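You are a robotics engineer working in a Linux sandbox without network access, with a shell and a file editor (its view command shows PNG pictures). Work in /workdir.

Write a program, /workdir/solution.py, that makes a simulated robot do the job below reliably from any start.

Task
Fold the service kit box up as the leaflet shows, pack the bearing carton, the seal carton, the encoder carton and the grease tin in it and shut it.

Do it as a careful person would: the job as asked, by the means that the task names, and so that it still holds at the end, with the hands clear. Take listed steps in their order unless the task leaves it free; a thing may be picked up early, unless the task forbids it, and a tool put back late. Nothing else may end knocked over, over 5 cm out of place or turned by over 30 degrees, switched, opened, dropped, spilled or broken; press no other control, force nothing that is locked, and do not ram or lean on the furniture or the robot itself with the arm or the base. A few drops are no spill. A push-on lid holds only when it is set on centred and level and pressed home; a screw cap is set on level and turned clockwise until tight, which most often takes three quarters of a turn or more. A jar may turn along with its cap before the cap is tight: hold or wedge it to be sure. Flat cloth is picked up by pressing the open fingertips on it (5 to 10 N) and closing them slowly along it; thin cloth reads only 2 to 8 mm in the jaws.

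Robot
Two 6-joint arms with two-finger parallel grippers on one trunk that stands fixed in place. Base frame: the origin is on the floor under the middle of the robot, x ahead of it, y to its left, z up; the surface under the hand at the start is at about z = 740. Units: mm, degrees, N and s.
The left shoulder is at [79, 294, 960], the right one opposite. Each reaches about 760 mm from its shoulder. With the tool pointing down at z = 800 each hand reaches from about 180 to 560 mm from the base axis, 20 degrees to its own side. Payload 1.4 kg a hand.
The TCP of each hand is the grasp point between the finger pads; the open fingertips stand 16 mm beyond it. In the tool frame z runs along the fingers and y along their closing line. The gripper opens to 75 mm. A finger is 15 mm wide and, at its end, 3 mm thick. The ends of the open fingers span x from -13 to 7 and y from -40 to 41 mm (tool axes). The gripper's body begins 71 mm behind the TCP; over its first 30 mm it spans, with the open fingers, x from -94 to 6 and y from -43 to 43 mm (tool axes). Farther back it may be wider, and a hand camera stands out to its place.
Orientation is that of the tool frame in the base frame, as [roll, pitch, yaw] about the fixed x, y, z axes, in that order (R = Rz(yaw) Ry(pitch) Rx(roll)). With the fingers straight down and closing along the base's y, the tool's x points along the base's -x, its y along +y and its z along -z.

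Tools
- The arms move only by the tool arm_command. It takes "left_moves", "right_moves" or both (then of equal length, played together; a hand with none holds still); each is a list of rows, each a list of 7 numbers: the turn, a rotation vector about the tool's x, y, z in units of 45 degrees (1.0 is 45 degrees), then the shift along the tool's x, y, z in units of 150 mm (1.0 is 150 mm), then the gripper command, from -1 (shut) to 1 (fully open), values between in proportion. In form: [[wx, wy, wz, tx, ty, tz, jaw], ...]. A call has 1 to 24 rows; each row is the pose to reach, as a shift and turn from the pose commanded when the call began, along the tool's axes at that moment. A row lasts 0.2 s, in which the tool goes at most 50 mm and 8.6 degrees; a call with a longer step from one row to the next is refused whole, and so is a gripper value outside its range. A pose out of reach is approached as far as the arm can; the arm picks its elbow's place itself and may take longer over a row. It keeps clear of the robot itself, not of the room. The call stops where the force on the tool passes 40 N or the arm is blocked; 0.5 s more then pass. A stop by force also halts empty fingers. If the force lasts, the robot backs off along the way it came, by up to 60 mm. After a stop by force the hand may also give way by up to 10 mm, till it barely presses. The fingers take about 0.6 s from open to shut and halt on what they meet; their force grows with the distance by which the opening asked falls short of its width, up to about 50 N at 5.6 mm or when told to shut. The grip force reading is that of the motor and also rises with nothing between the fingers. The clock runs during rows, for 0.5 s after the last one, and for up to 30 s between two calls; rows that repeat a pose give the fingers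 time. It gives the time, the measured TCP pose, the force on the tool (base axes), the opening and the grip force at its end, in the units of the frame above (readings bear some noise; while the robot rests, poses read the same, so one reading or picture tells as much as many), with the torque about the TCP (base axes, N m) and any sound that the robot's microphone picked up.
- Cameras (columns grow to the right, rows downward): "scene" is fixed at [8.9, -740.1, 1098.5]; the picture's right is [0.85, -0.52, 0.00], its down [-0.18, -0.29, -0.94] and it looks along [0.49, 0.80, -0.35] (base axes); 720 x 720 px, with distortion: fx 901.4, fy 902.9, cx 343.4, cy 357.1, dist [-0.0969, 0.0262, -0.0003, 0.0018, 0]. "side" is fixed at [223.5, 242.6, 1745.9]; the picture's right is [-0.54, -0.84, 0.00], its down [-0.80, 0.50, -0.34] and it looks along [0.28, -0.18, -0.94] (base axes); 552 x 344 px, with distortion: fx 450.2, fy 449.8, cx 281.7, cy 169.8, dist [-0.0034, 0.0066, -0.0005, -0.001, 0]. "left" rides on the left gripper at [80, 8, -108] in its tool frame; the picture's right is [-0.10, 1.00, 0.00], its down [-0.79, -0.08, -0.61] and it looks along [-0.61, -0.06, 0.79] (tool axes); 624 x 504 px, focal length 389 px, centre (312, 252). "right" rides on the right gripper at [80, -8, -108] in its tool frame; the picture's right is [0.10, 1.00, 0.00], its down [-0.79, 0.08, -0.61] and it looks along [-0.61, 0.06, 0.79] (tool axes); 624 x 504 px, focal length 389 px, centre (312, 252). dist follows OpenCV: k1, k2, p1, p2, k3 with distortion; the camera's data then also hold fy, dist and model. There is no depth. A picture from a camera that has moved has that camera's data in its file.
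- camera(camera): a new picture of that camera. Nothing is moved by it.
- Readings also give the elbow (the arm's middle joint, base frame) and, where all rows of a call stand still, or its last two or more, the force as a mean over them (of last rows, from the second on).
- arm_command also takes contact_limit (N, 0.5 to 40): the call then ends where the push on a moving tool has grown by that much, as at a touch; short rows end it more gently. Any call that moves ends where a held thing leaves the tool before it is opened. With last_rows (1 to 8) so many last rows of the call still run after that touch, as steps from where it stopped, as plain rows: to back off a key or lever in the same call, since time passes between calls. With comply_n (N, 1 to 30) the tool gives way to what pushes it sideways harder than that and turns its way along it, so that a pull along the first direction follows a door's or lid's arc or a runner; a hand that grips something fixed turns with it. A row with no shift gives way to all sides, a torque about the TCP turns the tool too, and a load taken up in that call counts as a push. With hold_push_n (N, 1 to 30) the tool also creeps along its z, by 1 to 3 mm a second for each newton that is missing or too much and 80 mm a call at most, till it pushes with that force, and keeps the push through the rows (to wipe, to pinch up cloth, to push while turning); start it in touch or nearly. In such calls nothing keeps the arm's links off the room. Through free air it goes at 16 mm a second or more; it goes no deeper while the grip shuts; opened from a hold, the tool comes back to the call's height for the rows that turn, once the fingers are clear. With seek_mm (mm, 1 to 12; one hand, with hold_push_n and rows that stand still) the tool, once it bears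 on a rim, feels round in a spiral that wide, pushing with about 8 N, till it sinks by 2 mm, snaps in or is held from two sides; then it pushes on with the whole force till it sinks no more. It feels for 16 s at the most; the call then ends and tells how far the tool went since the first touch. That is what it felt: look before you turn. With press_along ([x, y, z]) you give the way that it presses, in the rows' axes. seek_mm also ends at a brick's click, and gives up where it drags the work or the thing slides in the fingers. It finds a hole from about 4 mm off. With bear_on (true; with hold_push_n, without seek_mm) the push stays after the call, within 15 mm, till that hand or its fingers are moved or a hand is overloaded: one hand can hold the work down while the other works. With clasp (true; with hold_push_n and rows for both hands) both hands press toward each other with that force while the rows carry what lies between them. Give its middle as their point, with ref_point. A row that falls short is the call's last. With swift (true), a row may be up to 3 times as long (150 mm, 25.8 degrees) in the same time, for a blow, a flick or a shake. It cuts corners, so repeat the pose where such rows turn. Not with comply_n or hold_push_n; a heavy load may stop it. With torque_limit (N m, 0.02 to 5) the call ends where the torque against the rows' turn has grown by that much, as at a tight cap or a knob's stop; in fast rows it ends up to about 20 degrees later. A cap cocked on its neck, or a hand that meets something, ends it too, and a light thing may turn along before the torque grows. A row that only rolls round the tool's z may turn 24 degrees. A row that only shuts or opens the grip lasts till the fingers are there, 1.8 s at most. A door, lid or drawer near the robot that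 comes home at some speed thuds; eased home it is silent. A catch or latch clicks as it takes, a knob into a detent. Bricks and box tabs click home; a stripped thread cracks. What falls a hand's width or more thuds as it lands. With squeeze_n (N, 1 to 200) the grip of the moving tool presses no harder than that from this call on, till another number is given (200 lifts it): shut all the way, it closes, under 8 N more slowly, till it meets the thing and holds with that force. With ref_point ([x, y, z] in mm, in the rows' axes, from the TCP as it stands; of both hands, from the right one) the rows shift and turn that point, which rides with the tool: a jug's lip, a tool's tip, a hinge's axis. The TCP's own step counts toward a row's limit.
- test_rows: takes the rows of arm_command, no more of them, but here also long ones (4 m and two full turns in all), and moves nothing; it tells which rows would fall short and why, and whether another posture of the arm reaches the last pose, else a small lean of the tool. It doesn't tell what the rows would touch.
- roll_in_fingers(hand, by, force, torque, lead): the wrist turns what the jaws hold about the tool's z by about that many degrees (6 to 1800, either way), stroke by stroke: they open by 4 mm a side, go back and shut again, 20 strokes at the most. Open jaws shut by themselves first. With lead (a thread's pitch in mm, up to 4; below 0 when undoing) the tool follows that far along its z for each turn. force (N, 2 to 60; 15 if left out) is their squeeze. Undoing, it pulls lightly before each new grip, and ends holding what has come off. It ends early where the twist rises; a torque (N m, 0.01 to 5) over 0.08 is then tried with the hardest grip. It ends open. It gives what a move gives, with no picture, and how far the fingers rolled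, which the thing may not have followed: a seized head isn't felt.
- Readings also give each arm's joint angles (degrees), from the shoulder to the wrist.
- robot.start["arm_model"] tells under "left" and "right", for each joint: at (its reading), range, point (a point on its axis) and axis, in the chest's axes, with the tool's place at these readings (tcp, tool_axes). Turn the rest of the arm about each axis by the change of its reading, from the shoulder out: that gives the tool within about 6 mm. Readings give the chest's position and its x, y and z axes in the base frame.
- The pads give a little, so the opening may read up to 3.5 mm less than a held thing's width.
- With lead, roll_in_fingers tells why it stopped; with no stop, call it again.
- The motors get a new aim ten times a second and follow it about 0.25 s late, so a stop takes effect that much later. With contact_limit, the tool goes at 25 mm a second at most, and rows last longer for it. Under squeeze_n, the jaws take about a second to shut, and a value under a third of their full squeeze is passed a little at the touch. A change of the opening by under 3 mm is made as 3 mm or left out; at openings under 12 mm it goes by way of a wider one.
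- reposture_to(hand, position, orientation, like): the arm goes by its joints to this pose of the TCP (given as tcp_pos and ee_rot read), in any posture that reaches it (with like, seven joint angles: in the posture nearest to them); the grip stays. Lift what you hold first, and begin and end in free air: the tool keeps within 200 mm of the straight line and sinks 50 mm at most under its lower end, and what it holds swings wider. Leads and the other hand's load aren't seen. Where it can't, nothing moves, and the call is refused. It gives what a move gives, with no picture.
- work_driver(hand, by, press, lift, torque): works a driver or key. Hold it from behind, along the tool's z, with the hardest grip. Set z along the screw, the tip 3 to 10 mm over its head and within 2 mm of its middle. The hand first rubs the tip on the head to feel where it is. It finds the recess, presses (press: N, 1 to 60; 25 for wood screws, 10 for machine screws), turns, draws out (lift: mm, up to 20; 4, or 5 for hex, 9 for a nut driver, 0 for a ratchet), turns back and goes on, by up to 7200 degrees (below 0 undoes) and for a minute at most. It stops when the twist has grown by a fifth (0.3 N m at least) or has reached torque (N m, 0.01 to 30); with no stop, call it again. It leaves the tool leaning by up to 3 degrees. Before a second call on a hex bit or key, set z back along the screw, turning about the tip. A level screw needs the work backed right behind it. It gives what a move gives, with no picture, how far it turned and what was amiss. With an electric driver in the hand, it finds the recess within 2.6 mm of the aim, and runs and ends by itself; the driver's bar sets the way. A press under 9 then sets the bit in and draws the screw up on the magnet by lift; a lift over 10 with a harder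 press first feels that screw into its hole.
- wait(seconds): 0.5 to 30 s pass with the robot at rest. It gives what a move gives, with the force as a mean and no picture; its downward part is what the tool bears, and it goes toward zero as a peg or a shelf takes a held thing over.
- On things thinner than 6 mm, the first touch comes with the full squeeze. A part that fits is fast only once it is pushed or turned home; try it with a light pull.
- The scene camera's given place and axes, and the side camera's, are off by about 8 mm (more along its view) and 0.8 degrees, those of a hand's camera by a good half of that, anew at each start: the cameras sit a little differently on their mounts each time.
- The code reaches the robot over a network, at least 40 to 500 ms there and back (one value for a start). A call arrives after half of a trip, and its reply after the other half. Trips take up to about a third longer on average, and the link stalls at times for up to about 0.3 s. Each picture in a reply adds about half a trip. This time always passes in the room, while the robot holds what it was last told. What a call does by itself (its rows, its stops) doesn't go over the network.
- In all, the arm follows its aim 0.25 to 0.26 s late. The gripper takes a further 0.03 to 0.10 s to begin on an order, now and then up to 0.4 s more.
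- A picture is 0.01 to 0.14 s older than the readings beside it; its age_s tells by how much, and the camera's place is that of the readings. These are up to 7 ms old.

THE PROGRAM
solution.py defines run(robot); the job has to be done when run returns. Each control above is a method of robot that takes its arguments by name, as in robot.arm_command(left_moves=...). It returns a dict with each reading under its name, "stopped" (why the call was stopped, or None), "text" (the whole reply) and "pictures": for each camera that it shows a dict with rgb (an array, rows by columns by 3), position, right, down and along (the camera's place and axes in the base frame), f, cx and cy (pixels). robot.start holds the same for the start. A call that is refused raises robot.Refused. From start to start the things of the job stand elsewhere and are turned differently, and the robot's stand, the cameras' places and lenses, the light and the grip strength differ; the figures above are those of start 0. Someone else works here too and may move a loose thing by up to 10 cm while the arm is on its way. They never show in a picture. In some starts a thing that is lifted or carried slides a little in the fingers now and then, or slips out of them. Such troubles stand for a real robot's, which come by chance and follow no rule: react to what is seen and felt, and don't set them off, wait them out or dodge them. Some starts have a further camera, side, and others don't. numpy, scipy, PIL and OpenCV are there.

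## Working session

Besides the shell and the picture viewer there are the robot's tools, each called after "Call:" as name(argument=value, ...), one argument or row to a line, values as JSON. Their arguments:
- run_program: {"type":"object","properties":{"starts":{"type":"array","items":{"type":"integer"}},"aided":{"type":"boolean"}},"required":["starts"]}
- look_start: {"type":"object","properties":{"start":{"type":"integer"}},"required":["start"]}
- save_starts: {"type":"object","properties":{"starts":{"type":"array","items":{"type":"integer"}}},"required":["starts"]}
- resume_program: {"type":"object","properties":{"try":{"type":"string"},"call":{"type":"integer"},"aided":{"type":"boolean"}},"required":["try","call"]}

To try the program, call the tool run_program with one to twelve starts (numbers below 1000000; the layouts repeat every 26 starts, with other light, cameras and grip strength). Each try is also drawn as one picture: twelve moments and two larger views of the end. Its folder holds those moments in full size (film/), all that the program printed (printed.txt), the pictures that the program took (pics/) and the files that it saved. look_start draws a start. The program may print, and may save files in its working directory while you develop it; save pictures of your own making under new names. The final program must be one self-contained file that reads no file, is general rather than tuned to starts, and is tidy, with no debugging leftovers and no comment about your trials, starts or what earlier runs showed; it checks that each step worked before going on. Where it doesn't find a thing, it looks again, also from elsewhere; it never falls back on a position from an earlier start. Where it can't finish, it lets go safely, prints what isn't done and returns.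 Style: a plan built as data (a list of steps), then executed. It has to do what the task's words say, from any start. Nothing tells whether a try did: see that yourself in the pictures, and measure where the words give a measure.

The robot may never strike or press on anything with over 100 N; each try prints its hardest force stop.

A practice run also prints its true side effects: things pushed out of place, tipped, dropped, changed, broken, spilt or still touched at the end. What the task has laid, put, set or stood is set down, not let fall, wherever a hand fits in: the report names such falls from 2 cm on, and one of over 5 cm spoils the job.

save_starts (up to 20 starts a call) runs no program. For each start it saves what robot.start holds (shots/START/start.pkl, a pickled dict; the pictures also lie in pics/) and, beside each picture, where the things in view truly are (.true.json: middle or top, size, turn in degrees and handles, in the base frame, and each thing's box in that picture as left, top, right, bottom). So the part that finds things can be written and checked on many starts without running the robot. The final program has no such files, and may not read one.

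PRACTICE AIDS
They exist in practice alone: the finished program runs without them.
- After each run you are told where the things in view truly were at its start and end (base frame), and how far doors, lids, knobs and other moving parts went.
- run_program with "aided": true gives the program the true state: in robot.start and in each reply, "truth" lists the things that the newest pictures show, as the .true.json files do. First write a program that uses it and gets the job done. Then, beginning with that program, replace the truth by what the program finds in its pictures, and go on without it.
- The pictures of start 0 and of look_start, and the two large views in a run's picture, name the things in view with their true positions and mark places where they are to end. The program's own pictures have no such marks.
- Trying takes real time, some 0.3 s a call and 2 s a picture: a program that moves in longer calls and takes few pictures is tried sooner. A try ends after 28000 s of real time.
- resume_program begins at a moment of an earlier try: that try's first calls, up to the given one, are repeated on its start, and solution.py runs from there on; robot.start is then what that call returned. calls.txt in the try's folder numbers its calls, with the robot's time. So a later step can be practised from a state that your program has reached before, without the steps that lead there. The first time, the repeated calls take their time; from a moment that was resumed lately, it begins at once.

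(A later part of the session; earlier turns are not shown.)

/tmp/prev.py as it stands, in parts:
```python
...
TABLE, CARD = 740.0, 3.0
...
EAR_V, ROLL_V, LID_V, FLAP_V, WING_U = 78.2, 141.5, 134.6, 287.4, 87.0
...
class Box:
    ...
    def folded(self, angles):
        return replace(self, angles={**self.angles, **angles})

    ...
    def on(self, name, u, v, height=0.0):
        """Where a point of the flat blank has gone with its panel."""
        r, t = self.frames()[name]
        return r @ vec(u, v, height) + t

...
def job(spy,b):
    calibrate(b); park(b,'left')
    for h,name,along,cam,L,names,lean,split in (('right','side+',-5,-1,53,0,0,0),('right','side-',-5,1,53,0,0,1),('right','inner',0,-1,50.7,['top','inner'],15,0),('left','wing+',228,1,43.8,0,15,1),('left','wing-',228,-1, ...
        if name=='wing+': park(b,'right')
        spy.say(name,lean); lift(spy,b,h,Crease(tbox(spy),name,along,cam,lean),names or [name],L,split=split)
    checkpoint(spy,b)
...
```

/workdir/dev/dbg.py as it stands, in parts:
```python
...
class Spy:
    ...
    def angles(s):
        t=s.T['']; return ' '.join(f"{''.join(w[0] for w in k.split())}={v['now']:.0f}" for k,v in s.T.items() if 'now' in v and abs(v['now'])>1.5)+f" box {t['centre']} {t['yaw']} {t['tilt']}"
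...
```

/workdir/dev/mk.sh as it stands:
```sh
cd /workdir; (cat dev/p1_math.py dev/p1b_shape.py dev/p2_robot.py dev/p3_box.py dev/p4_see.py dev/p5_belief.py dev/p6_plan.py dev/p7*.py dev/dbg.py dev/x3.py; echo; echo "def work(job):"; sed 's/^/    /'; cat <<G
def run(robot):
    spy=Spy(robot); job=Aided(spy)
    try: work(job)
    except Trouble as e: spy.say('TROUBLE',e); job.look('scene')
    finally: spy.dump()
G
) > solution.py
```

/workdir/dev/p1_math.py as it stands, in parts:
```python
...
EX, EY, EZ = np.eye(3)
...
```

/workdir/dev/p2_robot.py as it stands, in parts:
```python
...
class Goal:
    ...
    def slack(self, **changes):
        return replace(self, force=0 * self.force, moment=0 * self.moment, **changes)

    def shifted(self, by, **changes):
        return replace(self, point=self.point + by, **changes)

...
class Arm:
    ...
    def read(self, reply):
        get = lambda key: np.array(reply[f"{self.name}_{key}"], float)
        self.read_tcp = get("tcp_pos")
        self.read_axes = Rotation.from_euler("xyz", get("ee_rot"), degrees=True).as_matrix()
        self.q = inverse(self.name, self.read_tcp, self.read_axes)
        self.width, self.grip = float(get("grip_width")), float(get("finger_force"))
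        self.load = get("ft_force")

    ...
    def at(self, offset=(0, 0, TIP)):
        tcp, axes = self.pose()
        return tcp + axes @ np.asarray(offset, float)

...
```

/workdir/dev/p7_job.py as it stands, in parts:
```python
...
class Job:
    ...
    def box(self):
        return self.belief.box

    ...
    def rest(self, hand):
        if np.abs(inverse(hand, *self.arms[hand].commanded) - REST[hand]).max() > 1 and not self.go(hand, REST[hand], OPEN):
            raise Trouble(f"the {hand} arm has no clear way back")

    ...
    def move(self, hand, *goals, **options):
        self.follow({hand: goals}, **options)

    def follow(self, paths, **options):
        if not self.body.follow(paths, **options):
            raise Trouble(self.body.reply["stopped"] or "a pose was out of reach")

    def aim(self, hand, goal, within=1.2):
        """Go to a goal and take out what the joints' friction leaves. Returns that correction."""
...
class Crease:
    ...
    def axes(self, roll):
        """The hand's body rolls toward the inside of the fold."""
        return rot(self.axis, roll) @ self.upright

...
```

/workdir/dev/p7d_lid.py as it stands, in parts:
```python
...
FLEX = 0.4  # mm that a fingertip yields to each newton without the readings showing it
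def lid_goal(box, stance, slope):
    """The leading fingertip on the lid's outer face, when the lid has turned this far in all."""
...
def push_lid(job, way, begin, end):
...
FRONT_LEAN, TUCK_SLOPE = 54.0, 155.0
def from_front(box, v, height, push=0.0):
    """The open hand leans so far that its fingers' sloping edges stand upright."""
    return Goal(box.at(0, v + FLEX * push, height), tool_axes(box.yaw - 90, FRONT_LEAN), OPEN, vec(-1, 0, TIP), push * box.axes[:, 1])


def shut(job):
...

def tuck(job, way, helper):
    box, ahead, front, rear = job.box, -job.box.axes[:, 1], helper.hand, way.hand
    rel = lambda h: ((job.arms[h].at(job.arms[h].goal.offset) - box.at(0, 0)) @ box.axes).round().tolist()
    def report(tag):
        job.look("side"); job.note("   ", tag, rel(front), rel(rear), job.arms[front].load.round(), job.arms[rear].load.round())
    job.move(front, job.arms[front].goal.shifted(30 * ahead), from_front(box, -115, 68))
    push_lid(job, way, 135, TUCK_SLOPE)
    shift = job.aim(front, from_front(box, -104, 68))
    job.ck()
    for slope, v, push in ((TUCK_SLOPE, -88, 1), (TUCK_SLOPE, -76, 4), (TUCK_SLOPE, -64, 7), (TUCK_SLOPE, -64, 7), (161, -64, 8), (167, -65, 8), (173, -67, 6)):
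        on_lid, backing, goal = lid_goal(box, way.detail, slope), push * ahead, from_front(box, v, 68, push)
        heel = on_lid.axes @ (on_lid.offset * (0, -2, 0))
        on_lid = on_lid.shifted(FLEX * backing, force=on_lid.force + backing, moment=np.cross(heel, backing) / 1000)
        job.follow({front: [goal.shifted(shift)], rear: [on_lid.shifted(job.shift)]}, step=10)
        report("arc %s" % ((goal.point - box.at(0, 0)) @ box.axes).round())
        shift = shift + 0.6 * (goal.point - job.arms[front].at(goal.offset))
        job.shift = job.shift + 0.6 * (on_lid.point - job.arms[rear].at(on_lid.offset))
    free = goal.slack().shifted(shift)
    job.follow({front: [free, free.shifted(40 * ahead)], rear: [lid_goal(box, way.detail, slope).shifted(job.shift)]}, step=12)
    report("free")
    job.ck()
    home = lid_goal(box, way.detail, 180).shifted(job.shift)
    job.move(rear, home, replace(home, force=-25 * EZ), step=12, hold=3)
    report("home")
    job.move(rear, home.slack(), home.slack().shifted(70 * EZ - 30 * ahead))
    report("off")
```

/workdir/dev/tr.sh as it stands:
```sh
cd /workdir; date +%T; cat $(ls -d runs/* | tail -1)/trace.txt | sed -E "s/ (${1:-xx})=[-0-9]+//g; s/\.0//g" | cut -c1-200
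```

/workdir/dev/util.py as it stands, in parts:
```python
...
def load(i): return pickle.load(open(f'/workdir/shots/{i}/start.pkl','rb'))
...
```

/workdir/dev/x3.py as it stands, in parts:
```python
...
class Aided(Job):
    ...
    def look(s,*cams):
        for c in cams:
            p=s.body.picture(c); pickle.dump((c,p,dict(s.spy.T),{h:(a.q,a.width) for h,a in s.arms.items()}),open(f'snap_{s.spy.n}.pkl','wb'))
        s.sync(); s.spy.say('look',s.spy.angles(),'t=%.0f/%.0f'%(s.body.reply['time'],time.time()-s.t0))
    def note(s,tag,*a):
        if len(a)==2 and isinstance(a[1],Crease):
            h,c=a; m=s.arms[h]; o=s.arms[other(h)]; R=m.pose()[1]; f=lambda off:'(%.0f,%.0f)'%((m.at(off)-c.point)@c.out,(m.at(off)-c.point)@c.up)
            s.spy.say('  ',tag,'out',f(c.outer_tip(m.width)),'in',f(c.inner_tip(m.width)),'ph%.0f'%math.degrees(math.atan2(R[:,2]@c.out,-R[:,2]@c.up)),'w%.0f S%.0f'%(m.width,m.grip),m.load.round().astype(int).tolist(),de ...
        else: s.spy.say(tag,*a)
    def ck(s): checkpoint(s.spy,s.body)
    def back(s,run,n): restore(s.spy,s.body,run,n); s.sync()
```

```bash
cd /workdir; for r in 036 037 038 039; do echo == $r; cat runs/$r*/trace.txt | sed -E "s/ (lfe|rfe|lbe|rbe|ls|rs)=[-0-9]+//g; s/\.0//g" | cut -c1-150; done; for r in 038 039 041 043 044; do echo == $r; sed -n '/^def work/,/^def run/p' runs/$r*/solution.py; done; grep -n heard runs/04[34]*/calls.txt runs/04[34]*/printed.txt | head
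```

```text
== 036
120 hem right (0, 1, 32) 0.5 1.2 (20, 45)
124 look box [388, -77, 741] 3 0 t=257/10
129     out (54,53) in (-20,40) ph8 w75 S0 [0, 0, 0] 14mm 3° | [2, 1, 19] wt=9 [388, -77, 741] 3
131 look wt=9 box [388, -77, 741] 3 0 t=266/14
135     out (61,54) in (-12,39) ph10 w75 S1 [-5, -7, 2] 19mm 5° | [3, 0, 20] fw=6 wt=62 iw=14 [388, -77, 741] 3
137 look wt=28 box [388, -77, 741] 3 0 t=275/19
141     out (62,55) in (-10,75) ph-17 w75 S0 [0, -2, 0] 10mm 2° | [1, 1, 20] fw=65 wt=69 iw=9 [388, -77, 741] 3
143 look fw=30 wt=36 iw=2 box [388, -77, 741] 3 0 t=284/23
147     out (42,9) in (5,74) ph-60 w75 S0 [1, -1, -2] 2mm 0° | [2, -2, 21] fw=30 wt=36 iw=2 [388, -77, 741] 3
148     out (33,15) in (-1,81) ph-62 w75 S0 [0, -1, -1] 3mm 0° | [2, -2, 20] fw=30 wt=36 iw=2 [388, -77, 741] 3
149     out (28,21) in (-5,88) ph-64 w75 S1 [1, -2, -3] 8mm 2° | [1, -1, 19] fw=38 wt=36 iw=2 [388, -77, 741] 3
150     out (21,28) in (-11,96) ph-66 w75 S1 [1, -2, -3] 13mm 3° | [-2, 2, 20] fw=53 wt=36 iw=2 [388, -77, 741] 3
151     out (13,33) in (-17,102) ph-67 w75 S1 [3, -6, 0] 17mm 5° | [-1, 2, 20] fw=66 wt=36 iw=2 [388, -77, 742] 3
152     out (7,35) in (-21,105) ph-68 w75 S1 [4, -4, -4] 19mm 5° | [0, 1, 19] fw=76 wt=36 iw=2 [388, -77, 741] 3
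153     out (3,37) in (-24,106) ph-69 w75 S0 [1, -4, -1] 19mm 5° | [0, 3, 18] fw=83 wt=36 iw=2 [388, -77, 741] 3
154     out (-0,37) in (-27,107) ph-70 w75 S1 [0, -6, 2] 17mm 5° | [-1, 4, 20] fw=89 wt=34 iw=2 [388, -77, 741] 3
155 look fw=89 wt=34 iw=2 box [388, -77, 741] 3 0 t=295/30
155 CHECKPOINT 155
156     out (-4,39) in (-32,83) ph-58 w52 S1 [0, -5, 0] 13mm 3° | [0, 3, 19] fw=94 wt=37 iw=2 [388, -77, 741] 3
157     out (-4,36) in (-38,76) ph-50 w52 S0 [0, -4, 1] 9mm 2° | [0, 2, 21] fw=95 wt=46 iw=5 [388, -77, 741] 3
158     out (-3,35) in (-40,67) ph-41 w49 S0 [-2, -4, 3] 12mm 3° | [-1, 2, 21] fw=95 wt=56 iw=8 [388, -77, 741] 3
159     out (-2,37) in (-41,63) ph-35 w46 S1 [-2, -5, 8] 21mm 4° | [1, 1, 20] fw=95 wt=58 iw=12 [388, -77, 741] 3
160     out (-3,40) in (-41,61) ph-30 w43 S0 [-8, -12, 19] 30mm 6° | [2, 1, 21] fw=95 wt=57 iw=16 [388, -77, 741] 3
161     out (-4,40) in (-41,56) ph-24 w40 S9 [-12, -15, 29] 36mm 7° | [2, 0, 19] fw=94 wt=51 iw=28 [388, -77, 741] 3
162    ! stopped in row 2 (right hand): the force on the tool passed its limit at 48 N (the readings are from after the stop); the commanded pose is n
162 TROUBLE stopped in row 2 (right hand): the force on the tool passed its limit at 48 N (the readings are from after the stop); the commanded pose i
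163 look fw=94 wt=50 iw=26 box [388, -73, 741] 3 0 t=305/35
== 037
156    c40 p0 out (-1,39) in (-21,90) ph-69 w55 S0 [-1, -2, 1] 8mm 3° | [-1, 2, 16] fw=90 wt=32 iw=2 [388, -77, 741] 3
157    c55 p1 out (3,36) in (-25,83) ph-60 w55 S0 [-1, 1, -3] 5mm 1° | [2, 1, 17] fw=87 wt=44 iw=3 [388, -77, 741] 3
158    c70 p2 out (2,36) in (-30,76) ph-51 w52 S0 [-1, -1, 1] 4mm 1° | [-1, 1, 17] fw=88 wt=51 iw=5 [388, -77, 741] 3
159    c82 p3 out (0,35) in (-35,69) ph-45 w49 S1 [-1, 0, 1] 11mm 3° | [2, 0, 17] fw=91 wt=58 iw=8 [388, -77, 741] 3
160    c94 p4 out (-1,35) in (-37,65) ph-40 w46 S2 [0, 0, 4] 17mm 5° | [1, 0, 17] fw=93 wt=60 iw=9 [388, -77, 741] 3
161    c94 p6 out (0,35) in (-36,64) ph-40 w46 S2 [-1, 0, 5] 25mm 6° | [1, 0, 17] fw=93 wt=60 iw=9 [388, -77, 741] 3
162    c106 p7 out (-0,36) in (-37,60) ph-34 w44 S2 [-4, -2, 8] 35mm 8° | [0, 0, 18] fw=93 wt=63 iw=12 [388, -77, 741] 3
163    c106 p10 out (2,35) in (-35,59) ph-34 w44 S3 [-2, 0, 10] 46mm 10° | [1, 0, 17] fw=93 wt=64 iw=12 [388, -77, 741] 3
164    c106 p13 out (2,34) in (-35,58) ph-34 w44 S4 [-3, 1, 14] 56mm 11° | [0, -1, 16] fw=93 wt=65 iw=13 [388, -77, 741] 3
165    c106 p15 out (2,33) in (-35,57) ph-34 w44 S4 [-3, 2, 14] 64mm 13° | [1, 0, 16] fw=93 wt=66 iw=14 [388, -77, 741] 3
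166    c118 p17 out (-0,34) in (-36,55) ph-32 w42 S7 [-4, -3, 18] 73mm 15° | [1, -1, 18] fw=92 wt=64 iw=20 [388, -77, 741] 3
167    c118 p19 out (2,33) in (-34,54) ph-32 w42 S7 [-6, -3, 20] 83mm 17° | [1, 0, 17] fw=92 wt=65 iw=20 [388, -77, 741] 3
168    c118 p22 out (3,32) in (-33,53) ph-31 w42 S7 [-4, -1, 20] 90mm 18° | [0, 0, 17] fw=92 wt=66 iw=22 [388, -77, 741] 3
169    c130 p22 out (1,31) in (-33,46) ph-25 w37 S7 [-7, -6, 26] 89mm 18° | [0, -1, 17] fw=91 wt=70 iw=25 [388, -77, 741] 3
170    c130 p22 out (1,31) in (-33,46) ph-25 w37 S7 [-8, -4, 28] 89mm 18° | [0, 0, 16] fw=91 wt=70 iw=25 [388, -77, 741] 3
171    c130 p22 out (1,30) in (-33,45) ph-25 w37 S7 [-9, -4, 28] 88mm 18° | [1, 1, 16] fw=91 wt=71 iw=25 [388, -77, 741] 3
172    c130 p22 out (2,30) in (-32,45) ph-25 w37 S6 [-7, -3, 27] 88mm 18° | [1, 0, 17] fw=91 wt=72 iw=26 [388, -77, 741] 3
173    c145 p22 out (1,30) in (-30,42) ph-22 w33 S26 [-10, -8, 33] 87mm 18° | [0, 0, 16] fw=91 wt=46 iw=64 [388, -77, 741] 3
174    ! stopped in row 1 (right hand): the held thing left the tool; the commanded pose is now the measured one
175    c145 p22 out (13,-0) in (-15,7) ph-15 w29 S5 [1, 7, 10] 59mm 12° | [5, -3, 18] fw=89 wt=84 iw=82 [390, -78, 741] 3
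176    c160 p11 out (5,0) in (-17,3) ph-9 w22 S5 [-3, 5, 4] 28mm 7° | [3, -2, 19] fw=89 wt=83 iw=83 [390, -78, 741] 4
177    c180 p1 out (7,2) in (-5,3) ph-7 w12 S13 [-3, 6, -4] 40mm 8° | [2, -2, 18] fw=90 wt=70 iw=108 [392, -80, 741] 5
177 CHECKPOINT 177
178 look fw=90 wt=70 iw=108 box [392, -80, 741] 5 0 t=323/17
== 038
63 twist front ear+ right ((119, 40, 1, 15), 16, np.float64(-0.2)) 0.9 0.1 (45, 160)
67 look box [392, -78, 742] 2 0 t=139/5
72 pinched 2.2 box [393, -78, 742] 2 0
75 twisted 2.6 [-1. -0. -2.] bw=-2 box [393, -78, 742] 2 0
78 look box [393, -78, 742] 2 0 t=179/27
79 twist front ear- right ((-119, 40, -1, 0), 0, np.float64(-1)) 0.4 0.1 (-45, 160)
83 look box [393, -78, 741] 2 0 t=189/32
87 pinched 2.2 box [393, -78, 741] 2 0
93 twisted 2.2 [-0.  0. -1.] box [393, -78, 741] 2 0
96 look box [393, -78, 741] 2 0 t=290/83
99 look box [393, -78, 742] 2 0 t=291/91
== 039
156    w72 out (-1,34) in (-34,98) ph-63 w72 S0 [1, -3, -1] 12mm 3° | [-1, 2, 16] fw=90 wt=34 iw=2 [388, -77, 741] 3
157    w72 out (-2,31) in (-46,87) ph-51 w72 S0 [0, -1, 0] 8mm 2° | [0, 1, 17] fw=92 wt=46 iw=5 [388, -77, 741] 3
158    w71 out (-3,27) in (-55,76) ph-43 w72 S0 [0, -2, 1] 13mm 3° | [0, 0, 16] fw=94 wt=55 iw=8 [388, -77, 741] 3
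159    w69 out (-0,26) in (-57,66) ph-35 w69 S0 [-2, -5, 6] 22mm 4° | [1, 1, 16] fw=94 wt=58 iw=16 [388, -77, 741] 3
160    w65 out (-2,24) in (-59,56) ph-30 w66 S0 [-4, -7, 11] 29mm 5° | [0, 1, 17] fw=93 wt=49 iw=38 [388, -77, 741] 3
161    w59 out (-2,26) in (-57,52) ph-26 w60 S6 [-8, -13, 21] 33mm 6° | [0, 1, 16] fw=93 wt=40 iw=54 [388, -77, 741] 3
162    w52 out (-3,29) in (-54,47) ph-20 w55 S18 [-11, -12, 26] 36mm 6° | [0, 1, 17] fw=92 wt=29 iw=71 [388, -76, 741] 3
163    w42 out (-2,28) in (-50,40) ph-14 w49 S39 [-15, -12, 29] 34mm 5° | [0, 2, 16] fw=91 wt=12 iw=95 [389, -76, 741] 3
164    w25 out (-1,7) in (-26,9) ph-6 w25 S1 [0, -1, 5] 11mm 1° | [0, 3, 17] fw=89 wt=58 iw=103 [389, -76, 741] 3
165    w8 out (0,7) in (-10,8) ph-6 w10 S19 [1, 4, -1] 9mm 2° | [-1, 2, 16] fw=90 wt=62 iw=117 [389, -76, 741] 3
166    shut out (3,7) in (-6,7) ph-4 w9 S48 [4, 6, -6] 8mm 2° | [-1, 1, 16] fw=90 wt=63 iw=116 [387, -79, 741] 3
166 CHECKPOINT 166
167 look fw=90 wt=63 iw=116 box [387, -79, 741] 3 0 t=312/10
169 look fw=53 wt=30 iw=66 box [387, -79, 741] 3 0 t=315/12
173 look fw=53 wt=30 iw=66 box [387, -79, 741] 3 0 t=322/15
173 CHECKPOINT 173
== 038
def work(job):
    job.back('031',63)
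    job.long=1; turn_ear(job,'front ear+')
    job.long=4; turn_ear(job,'front ear-')
    job.body.robot.wait(seconds=30); job.look('scene')
def run(robot):
== 039
def work(job):
    job.back('036',155)
    hand='right'; arm=job.arms[hand]; box=job.box; crease=Crease(box,'front',0,1,32)
    down=replace(job.arms['left'].goal,force=-20*EZ)
    shift=np.zeros(3)
    for roll,high,width,push,press in [(-62,34,72,5,1),(-50,31,72,4,2),(-40,27,71,4,4),(-31,22,69,4,6),(-24,19,65,4,7),(-18,18,59,4,7),(-12,18,52,4,6),(-5,18,42,4,4),(0,18,25,4,2),(0,18,8,4,2)]:
        goal=Goal(crease.point+high*EZ+3*crease.out,crease.axes(roll),width,crease.outer_tip(width),-push*crease.out-press*EZ)
        job.follow({hand:[goal.shifted(shift)],'left':[bracing(down,goal.force)]},step=15,hold=2,squeeze_n=200)
        job.note('w%d'%width,hand,crease)
        miss=goal.point-arm.at(crease.outer_tip(arm.width)); shift=shift+0.5*miss
    job.follow({hand:[goal.shifted(shift,jaw=0)]},hold=5); job.note('shut',hand,crease)
    job.ck()
    job.look('scene')
    free = goal.slack(jaw=40, offset=crease.outer_tip(10))
    job.follow({hand: [replace(goal, jaw=40, offset=free.offset), free, free.shifted(80 * EZ)], 'left': [down]}, step=25)
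    job.look(hand)
    unpin(job,'left',down); job.rest('right'); job.rest('left'); job.look('scene'); job.ck()
def run(robot):
== 041
def work(job):
    job.back('037',177)
    hand='right'; arm=job.arms[hand]; box=job.box; crease=Crease(box,'front',0,1,32)
    down=replace(job.arms['left'].goal,force=-20*EZ)
    def at(high,width,press=0,roll=0): return Goal(crease.point+high*EZ+2*crease.out,crease.axes(roll),width,crease.outer_tip(max(width,9)),-2*crease.out-press*EZ)
    job.move(hand,at(8,20),hold=2); job.note('open',hand,crease)
    job.move(hand,at(18,20),hold=2); job.note('up',hand,crease)
    for w in (14,10,6,0):
        job.move(hand,at(15,w,3),hold=4,squeeze_n=200); job.note('w%d'%w,hand,crease)
    job.move(hand,at(15,0,15),hold=4); job.note('drag',hand,crease)
    job.ck()
    job.move(hand,at(15,14),hold=4); job.note('ease',hand,crease)
    job.move(hand,at(15,30),hold=4); job.note('ease',hand,crease)
    job.look('scene')
def run(robot):
== 043
def work(job):
    job.back('041',184)
    hand='right'; arm=job.arms[hand]; box=job.box
    down=replace(job.arms['left'].goal,force=-20*EZ)
    def at(u,lean,high,width,press=0):
        c=Crease(box,'front',u,1,lean)
        return Goal(c.point+high*EZ-3.4*c.out,c.axes(0),width,vec(-5,0,TIP),-press*EZ)
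    crease=Crease(box,'front',0,1,0)
    job.move(hand,at(0,32,14,15),hold=2); job.note('open',hand,crease)
    job.move(hand,at(-20,0,22,15),at(-40,-30,32,15),turn=8,hold=1); job.note('lean',hand,crease)
    job.look('scene')
    job.move(hand,at(-40,-30,32,0),hold=6,squeeze_n=9); job.note('pinch',hand,crease)
    for high,press in ((22,6),(16,12),(12,18),(12,24),(12,29)):
        job.move(hand,at(-40,-30,high,0,press),hold=3); job.note('p%d'%press,hand,crease)
    job.look('scene')
    job.ck()
    job.move(hand,at(-40,-30,25,40),at(-40,-30,80,40)); job.look('scene')
def run(robot):
== 044
def work(job):
    job.back('043',194)
    hand='right'; arm=job.arms[hand]; box=job.box
    down=replace(job.arms['left'].goal,force=-20*EZ)
    def at(u,lean,high,width,press=0):
        c=Crease(box,'front',u,1,lean)
        return Goal(c.point+high*EZ-3.4*c.out,c.axes(0),width,vec(-5,0,TIP),-press*EZ)
    crease=Crease(box,'front',0,1,0)
    for high,press in ((20,10),(20,20),(20,26),(20,31),(20,35)):
        job.move(hand,at(-40,-30,high,22,press),hold=3); job.note('p%d'%press,hand,crease)
    job.move(hand,at(-40,-30,25,40),at(-40,-30,90,40)); job.note('off',hand,crease)
    unpin(job,'left',down); job.rest('left'); job.rest('right')
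    job.look('scene','left','right')
    job.ck()
def run(robot):
```

```bash
cd /workdir; python3 - <<'E'
import re
s=open('dev/p7d_lid.py').read()
a=s.index('    for slope, v, push in ((TUCK_SLOPE, -88')
s=s[:a]+'''    for slope, v, push in ((TUCK_SLOPE, -88, 1), (TUCK_SLOPE, -76, 2), (TUCK_SLOPE, -67, 2.5), (160, -66, 2.5), (165, -66, 2.5), (170, -67, 2)):
        on_lid, backing, goal = lid_goal(box, way.detail, slope), 0.7 * push * ahead, from_front(box, v, 68, push)
        on_lid = replace(on_lid, force=on_lid.force + backing)
        job.follow({front: [goal.shifted(shift)], rear: [on_lid.shifted(job.shift)]}, step=10)
        report("arc %s" % ((goal.point - box.at(0, 0)) @ box.axes).round())
        shift = shift + 0.5 * (goal.point - job.arms[front].at(goal.offset))
        job.shift = job.shift + 0.5 * (on_lid.point - job.arms[rear].at(on_lid.offset))
    free = goal.slack().shifted(shift)
    job.follow({front: [free, free.shifted(40 * ahead)], rear: [lid_goal(box, way.detail, slope).shifted(job.shift)]}, step=12)
    report("free")
    home = lid_goal(box, way.detail, 180).shifted(job.shift)
    job.move(rear, home, step=12, hold=3)
    report("home")
    job.move(rear, home.slack(), home.slack().shifted(70 * EZ - 30 * ahead))
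    report("off")
'''
s=s.replace("box.at(0, v + FLEX * push, height)","box.at(0, v, height)")
open('dev/p7d_lid.py','w').write(s)
E
cat > tmp/body.txt <<'E'
job.back('065',565)
shut(job)
job.rest('left'); job.rest('right'); job.look('scene')
job.note([job.spy.T[n]['now'] for n in('back wall','lid','lid flap')])
E
bash dev/mk.sh < tmp/body.txt; python3 -c "
import json;t=json.load(open('shots/17/pics/'+[f for f in __import__('os').listdir('shots/17/pics') if 'side' in f and 'true' in f][0]))
for x in (t if isinstance(t,list) else t.get('things',t)): print(x)" | cut -c1-420
```

```text
{'name': 'service kit box', 'centre': [391.0, -77.0, 741.0], 'size': [183.0, 163.0, 3.0], 'yaw': 0.0, 'tilt': 0, 'foot_top_z': [740.0, 743.0], 'box': [225, 171, 300, 248]}
{'name': 'bearing carton', 'centre': [302.0, -438.0, 748.0], 'size': [44.0, 44.0, 17.0], 'yaw': 109.0, 'tilt': 0, 'foot_top_z': [740.0, 757.0]}
{'name': 'service kit box inside', 'top': [391.0, -75.0, 743.0], 'size': [156.0, 126.0], 'yaw': 0.0}
{'name': 'seal carton', 'centre': [438.0, -441.0, 748.0], 'size': [50.0, 46.0, 16.0], 'yaw': -105.0, 'tilt': 0, 'foot_top_z': [740.0, 756.0], 'box': [386, 158, 407, 177]}
{'name': 'encoder carton', 'centre': [551.0, 367.0, 749.0], 'size': [62.0, 46.0, 19.0], 'yaw': 67.0, 'tilt': 0, 'foot_top_z': [740.0, 759.0], 'box': [66, 163, 98, 187]}
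{'name': 'grease tin', 'centre': [265.0, 311.0, 749.0], 'size': [46.0, 46.0, 18.0], 'yaw': 45.0, 'tilt': 0, 'foot_top_z': [740.0, 758.0], 'box': [95, 271, 117, 293]}
{'name': 'service kit box left back ear', 'centre': [273.0, 31.0, 741.0], 'handles': [[283.0, 54.0, 741.0]], 'moves': 'turns', 'axis': [1.0, 0.0, 0.0], 'pivot': [272.0, 2.0, 741.0], 'now': 0.0, 'shut_open': [90.0, 0.0], 'box': [210, 248, 237, 271]}
{'name': 'service kit box left lid wing', 'centre': [284.0, 138.0, 741.0], 'handles': [[267.0, 151.0, 741.0]], 'moves': 'turns', 'axis': [0.0, 1.0, 0.0], 'pivot': [304.0, 135.0, 741.0], 'now': 0.0, 'shut_open': [90.0, 0.0], 'box': [151, 249, 209, 276]}
{'name': 'service kit box back wall', 'centre': [391.0, 31.0, 741.0], 'moves': 'turns', 'axis': [1.0, 0.0, 0.0], 'pivot': [391.0, 5.0, 741.0], 'now': -0.0, 'shut_open': [90.0, 0.0], 'box': [210, 179, 233, 251]}
{'name': 'service kit box left side', 'centre': [272.0, -76.0, 741.0], 'moves': 'turns', 'axis': [0.0, 1.0, 0.0], 'pivot': [299.0, -77.0, 741.0], 'now': 0.0, 'shut_open': [90.0, 0.0], 'box': [235, 237, 302, 269]}
{'name': 'service kit box lid', 'centre': [391.0, 134.0, 741.0], 'moves': 'turns', 'axis': [1.0, 0.0, 0.0], 'pivot': [391.0, 58.0, 741.0], 'now': 0.0, 'shut_open': [90.0, 0.0], 'box': [147, 219, 211, 260]}
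{'name': 'service kit box left front ear', 'centre': [272.0, -184.0, 741.0], 'handles': [[283.0, -207.0, 741.0]], 'moves': 'turns', 'axis': [-1.0, 0.0, 0.0], 'pivot': [272.0, -155.0, 741.0], 'now': -0.0, 'shut_open': [90.0, 0.0], 'box': [298, 234, 325, 257]}
{'name': 'service kit box front wall', 'centre': [390.0, -185.0, 741.0], 'moves': 'turns', 'axis': [-1.0, 0.0, 0.0], 'pivot': [390.0, -158.0, 741.0], 'now': -0.0, 'shut_open': [90.0, 0.0], 'box': [289, 179, 321, 237]}
{'name': 'service kit box wall top', 'centre': [390.0, -215.0, 741.0], 'moves': 'turns', 'axis': [-1.0, 0.0, 0.0], 'pivot': [390.0, -211.0, 741.0], 'now': -0.0, 'shut_open': [90.0, 0.0], 'box': [314, 200, 323, 232]}
{'name': 'service kit box inner wall', 'centre': [390.0, -244.0, 741.0], 'handles': [[390.0, -262.0, 741.0]], 'moves': 'turns', 'axis': [-1.0, 0.0, 0.0], 'pivot': [390.0, -218.0, 741.0], 'now': -0.0, 'shut_open': [90.0, 0.0], 'box': [317, 201, 343, 231]}
{'name': 'service kit box lid flap', 'centre': [391.0, 233.0, 741.0], 'handles': [[391.0, 248.0, 741.0]], 'moves': 'turns', 'axis': [1.0, 0.0, 0.0], 'pivot': [391.0, 211.0, 741.0], 'now': 0.0, 'shut_open': [90.0, 0.0], 'box': [129, 225, 148, 257]}
```

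Call:
resume_program(
  try="065_start17",
  call=565,
  aided=true,
)

```text
start 17: the program ran to its end; ended at 990 s after 52 calls; force stops 0; side effects: none; picture: runs/073_start17/film.png
truly, at the start (base frame, mm): service kit box middle [391.0, -77.0, 741.0], turned 0.0 degrees; bearing carton middle [302.0, -438.0, 748.0], turned 109.0 degrees; service kit box inside top [391.0, -75.0, 743.0], turned 0.0 degrees; seal carton middle [438.0, -441.0, 748.0], turned -105.0 degrees; encoder carton middle [551.0, 367.0, 749.0], turned 67.0 degrees; grease tin middle [265.0, 311.0, 749.0], turned 45.0 degrees; service kit box left back ear middle [273.0, 31.0, 741.0], turned to 0.0 degrees (shut 90.0, open 0.0); service kit box left lid wing middle [284.0, 138.0, 741.0], turned to 0.0 degrees (shut 90.0, open 0.0); service kit box back wall middle [391.0, 31.0, 741.0], turned to -0.0 degrees (shut 90.0, open 0.0); service kit box left side middle [272.0, -76.0, 741.0], turned to 0.0 degrees (shut 90.0, open 0.0); service kit box lid middle [391.0, 134.0, 741.0], turned to 0.0 degrees (shut 90.0, open 0.0); service kit box left front ear middle [272.0, -184.0, 741.0], turned to -0.0 degrees (shut 90.0, open 0.0); service kit box front wall middle [390.0, -185.0, 741.0], turned to -0.0 degrees (shut 90.0, open 0.0); service kit box wall top middle [390.0, -215.0, 741.0], turned to -0.0 degrees (shut 90.0, open 0.0); service kit box inner wall middle [390.0, -244.0, 741.0], turned to -0.0 degrees (shut 90.0, open 0.0); service kit box lid flap middle [391.0, 233.0, 741.0], turned to 0.0 degrees (shut 90.0, open 0.0)
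truly, at the end (base frame, mm): service kit box middle [392.0, -119.0, 741.0], turned 1.0 degrees; bearing carton middle [353.0, -155.0, 751.0], turned -91.0 degrees; service kit box inside top [392.0, -117.0, 743.0], turned 1.0 degrees; seal carton middle [431.0, -150.0, 751.0], turned 92.0 degrees; encoder carton middle [350.0, -90.0, 752.0], turned -88.0 degrees; grease tin middle [429.0, -85.0, 752.0], turned -118.0 degrees; service kit box wall top middle [394.0, -197.0, 795.0], turned to 79.1 degrees (shut 90.0, open 0.0); service kit box front wall middle [394.0, -201.0, 768.0], turned to 89.6 degrees (shut 90.0, open 0.0); service kit box inner wall middle [394.0, -193.0, 770.0], turned to 100.0 degrees (shut 90.0, open 0.0); service kit box lid flap middle [390.0, -41.0, 944.0], turned to 54.8 degrees (shut 90.0, open 0.0); service kit box left side middle [301.0, -121.0, 768.0], turned to 90.9 degrees (shut 90.0, open 0.0); service kit box left lid wing middle [302.0, -35.0, 859.0], turned to 89.6 degrees (shut 90.0, open 0.0); service kit box lid middle [389.0, -12.0, 858.0], turned to 47.1 degrees (shut 90.0, open 0.0); service kit box right side middle [483.0, -116.0, 768.0], turned to 90.4 degrees (shut 90.0, open 0.0); service kit box right lid wing middle [477.0, -31.0, 859.0], turned to 89.0 degrees (shut 90.0, open 0.0); service kit box left back ear middle [328.0, -42.0, 768.0], turned to 89.3 degrees (shut 90.0, open 0.0)
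truly, parts that move: service kit box left back ear turns from 90 (shut) to 0 (open) degrees: 0 at the start, 0 to 90.4 on the way, 89.3 at the end; service kit box left lid wing turns from 90 (shut) to 0 (open) degrees: 0 at the start, 0 to 89.7 on the way, 89.6 at the end; service kit box back wall turns from 90 (shut) to 0 (open) degrees: -0 at the start, -0 to 90.5 on the way, 49.8 at the end; service kit box left side turns from 90 (shut) to 0 (open) degrees: 0 at the start, 0 to 91 on the way, 90.9 at the end; service kit box lid turns from 90 (shut) to 0 (open) degrees: 0 at the start, -0.4 to 85.7 on the way, 47.1 at the end; service kit box left front ear turns from 90 (shut) to 0 (open) degrees: -0 at the start, -0 to -0 on the way, -0 at the end; service kit box front wall turns from 90 (shut) to 0 (open) degrees: -0 at the start, -0 to 89.6 on the way, 89.6 at the end; service kit box wall top turns from 90 (shut) to 0 (open) degrees: -0 at the start, -0 to 79.3 on the way, 79.1 at the end
```

```bash
cd /workdir; bash dev/tr.sh 'lfe|rfe|fw|wt|iw|lbe|rbe|ls|rs' | tail -32
```

```text
584 look llw=90 bw=90 l=27 lf=67 rlw=89 box [393, -111, 741] 1 0 t=962/16
584   slope 120 [-2. -1. -3.] [ 1.  1. -6.] [-3.  4.  3.]
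586 look llw=90 bw=90 l=43 lf=67 rlw=89 box [393, -111, 741] 1 0 t=964/18
586   slope 135 [-2.  1. -2.] [ 0.  2. -7.] [-2.  3.  2.]
586 CHECKPOINT 586
589 look llw=90 bw=90 l=53 lf=67 rlw=89 box [393, -111, 741] 1 0 t=966/20
589   slope 144 [-2.  2. -1.] [-1.  3. -8.] [2. 2. 4.]
591 look llw=90 bw=90 l=60 lf=67 rlw=89 box [393, -111, 741] 1 0 t=967/21
591   slope 150 [-2.  2. -1.] [-2.  4. -9.] [0. 1. 3.]
593 look llw=90 bw=90 l=66 lf=67 rlw=89 box [393, -111, 741] 1 0 t=968/23
593   slope 155 [-2.  1. -0.] [-3.  5. -9.] [1. 0. 2.]
596 CHECKPOINT 596
598 look llw=90 bw=90 l=66 lf=75 rlw=89 box [393, -111, 741] 1 0 t=972/26
598     arc [ -0. -88.  68.] [-1, -87, 66] [2, 26, 77] [ 0. -2. -2.] [1. 2. 3.]
600 look llw=90 bw=90 l=64 lf=92 rlw=89 box [393, -111, 741] 1 0 t=973/27
600     arc [  0. -76.  68.] [-0, -76, 66] [1, 27, 79] [ 2. -2. -2.] [3. 2. 4.]
602 look llw=90 bw=90 l=62 lf=104 rlw=89 box [393, -112, 741] 1 0 t=974/28
602     arc [ -0. -67.  68.] [-1, -66, 66] [1, 26, 80] [-2. -2. -3.] [2. 2. 5.]
604 look llw=90 bw=90 l=63 lf=104 rlw=89 box [393, -112, 741] 1 0 t=975/30
604     arc [ -0. -66.  68.] [-0, -66, 65] [1, 26, 79] [ 2. -3. -3.] [-0.  6.  6.]
606 look llw=90 bw=90 l=63 lf=110 rlw=89 box [394, -117, 741] 1 0 t=976/31
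606     arc [ -0. -66.  68.] [-1, -67, 65] [2, 21, 78] [-1. -2. -5.] [-1.  7.  8.]
608 look llw=90 bw=90 l=65 lf=110 rlw=89 box [394, -118, 741] 1 0 t=978/32
608     arc [ -0. -67.  68.] [-1, -70, 64] [2, 20, 75] [ 0. -1. -4.] [-3.  7. 12.]
610 look llw=90 bw=90 l=85 lf=47 rlw=89 box [393, -118, 741] 1 0 t=980/34
610     free [3, -108, 75] [1, 20, 54] [-1.  1.  0.] [0. 2. 8.]
612 look llw=90 bw=90 l=86 lf=38 rlw=89 box [393, -118, 741] 1 0 t=981/36
612     home [3, -107, 76] [1, 20, 53] [-1. -0.  0.] [-1.  4. 12.]
614 look llw=90 bw=71 l=56 lf=55 rlw=89 box [392, -119, 741] 1 0 t=983/37
614     off [3, -107, 76] [-8, 58, 98] [-1.  1. -0.] [ 4. -2. -3.]
617 look llw=90 bw=50 l=47 lf=55 rlw=89 box [392, -119, 741] 1 0 t=990/41
617 [49.8, 47.1, 54.8]
```

```bash
cd /workdir; python3 - <<'E'
import re
s=open('dev/p7d_lid.py').read()
a=s.index('def tuck(')
s=s[:a]+'''def on_flap(box, slope, flap, push):
    """The fingertips on the flap's outer face, near its edge."""
    _, v, height = (box.folded({"back": 90, "lid": slope - 90, "flap": flap}).on("flap", 0, FLAP_V + 35, -CARD / 2) - box.at(0, 0)) @ box.axes
    return from_front(box, v, max(height, 60), push)


def tuck(job, way, helper):
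    box, ahead, front, rear = job.box, -job.box.axes[:, 1], helper.hand, way.hand
    rel = lambda h: ((job.arms[h].at(job.arms[h].goal.offset) - box.at(0, 0)) @ box.axes).round().tolist()
    def report(tag):
        job.look("side"); job.note("   ", tag, rel(front), rel(rear), job.arms[front].load.round(), job.arms[rear].load.round())
    beside = on_flap(box, TUCK_SLOPE, box.angles["flap"], 0).shifted(20 * ahead)
    job.move(front, job.arms[front].goal.shifted(30 * ahead), beside.shifted(15 * ahead))
    push_lid(job, way, 135, TUCK_SLOPE)
    shift = job.aim(front, beside)
    job.ck()
    for slope, flap, push in ((TUCK_SLOPE, 76, 1), (TUCK_SLOPE, 90, 2), (156, 104, 3), (160, 103, 3), (164, 101, 3), (168, 98, 3), (171, 96, 2)):
        on_lid, goal = lid_goal(box, way.detail, slope), on_flap(box, slope, flap, push)
        on_lid = replace(on_lid, force=on_lid.force + 0.5 * push * ahead)
        job.follow({front: [goal.shifted(shift)], rear: [on_lid.shifted(job.shift)]}, step=10)
        report("arc %s" % ((goal.point - box.at(0, 0)) @ box.axes).round())
        shift = shift + 0.5 * (goal.point - job.arms[front].at(goal.offset))
        job.shift = job.shift + 0.5 * (on_lid.point - job.arms[rear].at(on_lid.offset))
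    free = goal.slack().shifted(shift)
    job.follow({front: [free, free.shifted(40 * ahead + 10 * EZ)], rear: [lid_goal(box, way.detail, slope).shifted(job.shift)]}, step=12)
    report("free")
    home = lid_goal(box, way.detail, 180).shifted(job.shift)
    job.move(rear, home, step=12, hold=3)
    report("home")
    job.move(rear, home.slack(), home.slack().shifted(70 * EZ - 30 * ahead))
    report("off")
'''
open('dev/p7d_lid.py','w').write(s)
E
bash dev/mk.sh < tmp/body.txt
```

```text
(no output)
```

Call:
resume_program(
  try="065_start17",
  call=565,
  aided=true,
)

```text
start 17: the program ran to its end; ended at 991 s after 54 calls; force stops 0; side effects: none; picture: runs/074_start17/film.png
truly, at the start (base frame, mm): service kit box middle [391.0, -77.0, 741.0], turned 0.0 degrees; bearing carton middle [302.0, -438.0, 748.0], turned 109.0 degrees; service kit box inside top [391.0, -75.0, 743.0], turned 0.0 degrees; seal carton middle [438.0, -441.0, 748.0], turned -105.0 degrees; encoder carton middle [551.0, 367.0, 749.0], turned 67.0 degrees; grease tin middle [265.0, 311.0, 749.0], turned 45.0 degrees; service kit box left back ear middle [273.0, 31.0, 741.0], turned to 0.0 degrees (shut 90.0, open 0.0); service kit box left lid wing middle [284.0, 138.0, 741.0], turned to 0.0 degrees (shut 90.0, open 0.0); service kit box back wall middle [391.0, 31.0, 741.0], turned to -0.0 degrees (shut 90.0, open 0.0); service kit box left side middle [272.0, -76.0, 741.0], turned to 0.0 degrees (shut 90.0, open 0.0); service kit box lid middle [391.0, 134.0, 741.0], turned to 0.0 degrees (shut 90.0, open 0.0); service kit box left front ear middle [272.0, -184.0, 741.0], turned to -0.0 degrees (shut 90.0, open 0.0); service kit box front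 wall middle [390.0, -185.0, 741.0], turned to -0.0 degrees (shut 90.0, open 0.0); service kit box wall top middle [390.0, -215.0, 741.0], turned to -0.0 degrees (shut 90.0, open 0.0); service kit box inner wall middle [390.0, -244.0, 741.0], turned to -0.0 degrees (shut 90.0, open 0.0); service kit box lid flap middle [391.0, 233.0, 741.0], turned to 0.0 degrees (shut 90.0, open 0.0)
truly, at the end (base frame, mm): service kit box middle [392.0, -112.0, 741.0], turned 1.0 degrees; service kit box inside top [392.0, -110.0, 743.0], turned 1.0 degrees; service kit box wall top middle [393.0, -191.0, 795.0], turned to 79.2 degrees (shut 90.0, open 0.0); service kit box front wall middle [393.0, -194.0, 768.0], turned to 89.6 degrees (shut 90.0, open 0.0); service kit box inner wall middle [393.0, -187.0, 770.0], turned to 99.9 degrees (shut 90.0, open 0.0); service kit box lid flap middle [393.0, -182.0, 768.0], turned to 85.8 degrees (shut 90.0, open 0.0); service kit box lid middle [392.0, -105.0, 792.0], turned to 94.0 degrees (shut 90.0, open 0.0); service kit box left lid wing middle [305.0, -109.0, 772.0], turned to 88.9 degrees (shut 90.0, open 0.0); service kit box left side middle [301.0, -113.0, 768.0], turned to 90.9 degrees (shut 90.0, open 0.0); service kit box right lid wing middle [480.0, -106.0, 772.0], turned to 88.4 degrees (shut 90.0, open 0.0); service kit box right side middle [483.0, -111.0, 768.0], turned to 90.4 degrees (shut 90.0, open 0.0); service kit box back wall middle [391.0, -29.0, 768.0], turned to 87.7 degrees (shut 90.0, open 0.0)
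truly, parts that move: service kit box left back ear turns from 90 (shut) to 0 (open) degrees: 0 at the start, 0 to 90.1 on the way, 89.5 at the end; service kit box left lid wing turns from 90 (shut) to 0 (open) degrees: 0 at the start, 0 to 89.7 on the way, 88.9 at the end; service kit box back wall turns from 90 (shut) to 0 (open) degrees: -0 at the start, -0 to 90.5 on the way, 87.7 at the end; service kit box left side turns from 90 (shut) to 0 (open) degrees: 0 at the start, 0 to 91 on the way, 90.9 at the end; service kit box lid turns from 90 (shut) to 0 (open) degrees: 0 at the start, -0.3 to 94 on the way, 94 at the end; service kit box left front ear turns from 90 (shut) to 0 (open) degrees: -0 at the start, -0 to -0 on the way, -0 at the end; service kit box front wall turns from 90 (shut) to 0 (open) degrees: -0 at the start, -0 to 89.6 on the way, 89.6 at the end; service kit box wall top turns from 90 (shut) to 0 (open) degrees: -0 at the start, -0 to 79.3 on the way, 79.2 at the end
```

```bash
cd /workdir; bash dev/tr.sh 'lfe|rfe|fw|wt|iw|lbe|rbe|ls|rs|llw|rlw' | tail -25
```

```text
593 look bw=90 l=66 lf=67 box [393, -113, 741] 1 0 t=968/19
593   slope 155 [-2.  1.  1.] [-3.  0. -3.] [-1.  2.  3.]
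596 CHECKPOINT 596
598 look bw=90 l=67 lf=75 box [393, -113, 741] 1 0 t=972/21
598     arc [ -0. -80.  90.] [-0, -78, 89] [1, 26, 76] [-1.  0.  1.] [1. 0. 2.]
600 look bw=90 l=67 lf=89 box [393, -113, 741] 1 0 t=973/22
600     arc [ -0. -73.  85.] [-0, -73, 86] [1, 26, 76] [ 1. -3. -0.] [1. 1. 2.]
602 look bw=86 l=76 lf=92 box [392, -112, 741] 1 0 t=974/23
602     arc [ -0. -66.  79.] [4, -66, 85] [-3, 26, 72] [ 0. -5.  3.] [1. 3. 3.]
604 look bw=86 l=76 lf=100 box [392, -111, 741] 1 0 t=975/25
604     arc [ -0. -68.  69.] [-1, -66, 70] [-3, 26, 72] [-0. -4.  1.] [-2.  4.  0.]
606 look bw=86 l=78 lf=102 box [392, -111, 741] 1 0 t=976/26
606     arc [ -0. -70.  60.] [-1, -67, 60] [-3, 25, 69] [-1. -2.  3.] [-1.  4.  2.]
608 look bw=87 l=80 lf=102 box [392, -111, 741] 1 0 t=978/27
608     arc [  0. -72.  60.] [-1, -68, 59] [-3, 25, 66] [-1. -0. -1.] [-3.  5.  6.]
610 look bw=87 l=88 lf=91 box [392, -112, 741] 1 0 t=978/28
610     arc [  0. -73.  60.] [1, -74, 60] [-2, 23, 57] [-2.  1.  1.] [-0.  2.  4.]
612 look bw=87 l=90 lf=90 box [392, -112, 741] 1 0 t=980/29
612     free [0, -114, 71] [-2, 23, 55] [-3.  2. -1.] [-0.  2.  4.]
614 look bw=89 l=94 lf=86 box [392, -112, 741] 1 0 t=982/31
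614     home [1, -114, 71] [-2, 22, 48] [-2.  2. -0.] [-2.  1.  6.]
616 look bw=88 l=94 lf=86 box [392, -112, 741] 1 0 t=984/32
616     off [1, -114, 71] [2, 51, 119] [-2.  1.  0.] [ 4. -3. -0.]
619 look bw=88 l=94 lf=86 box [392, -112, 741] 1 0 t=991/35
619 [87.7, 94, 85.8]
```

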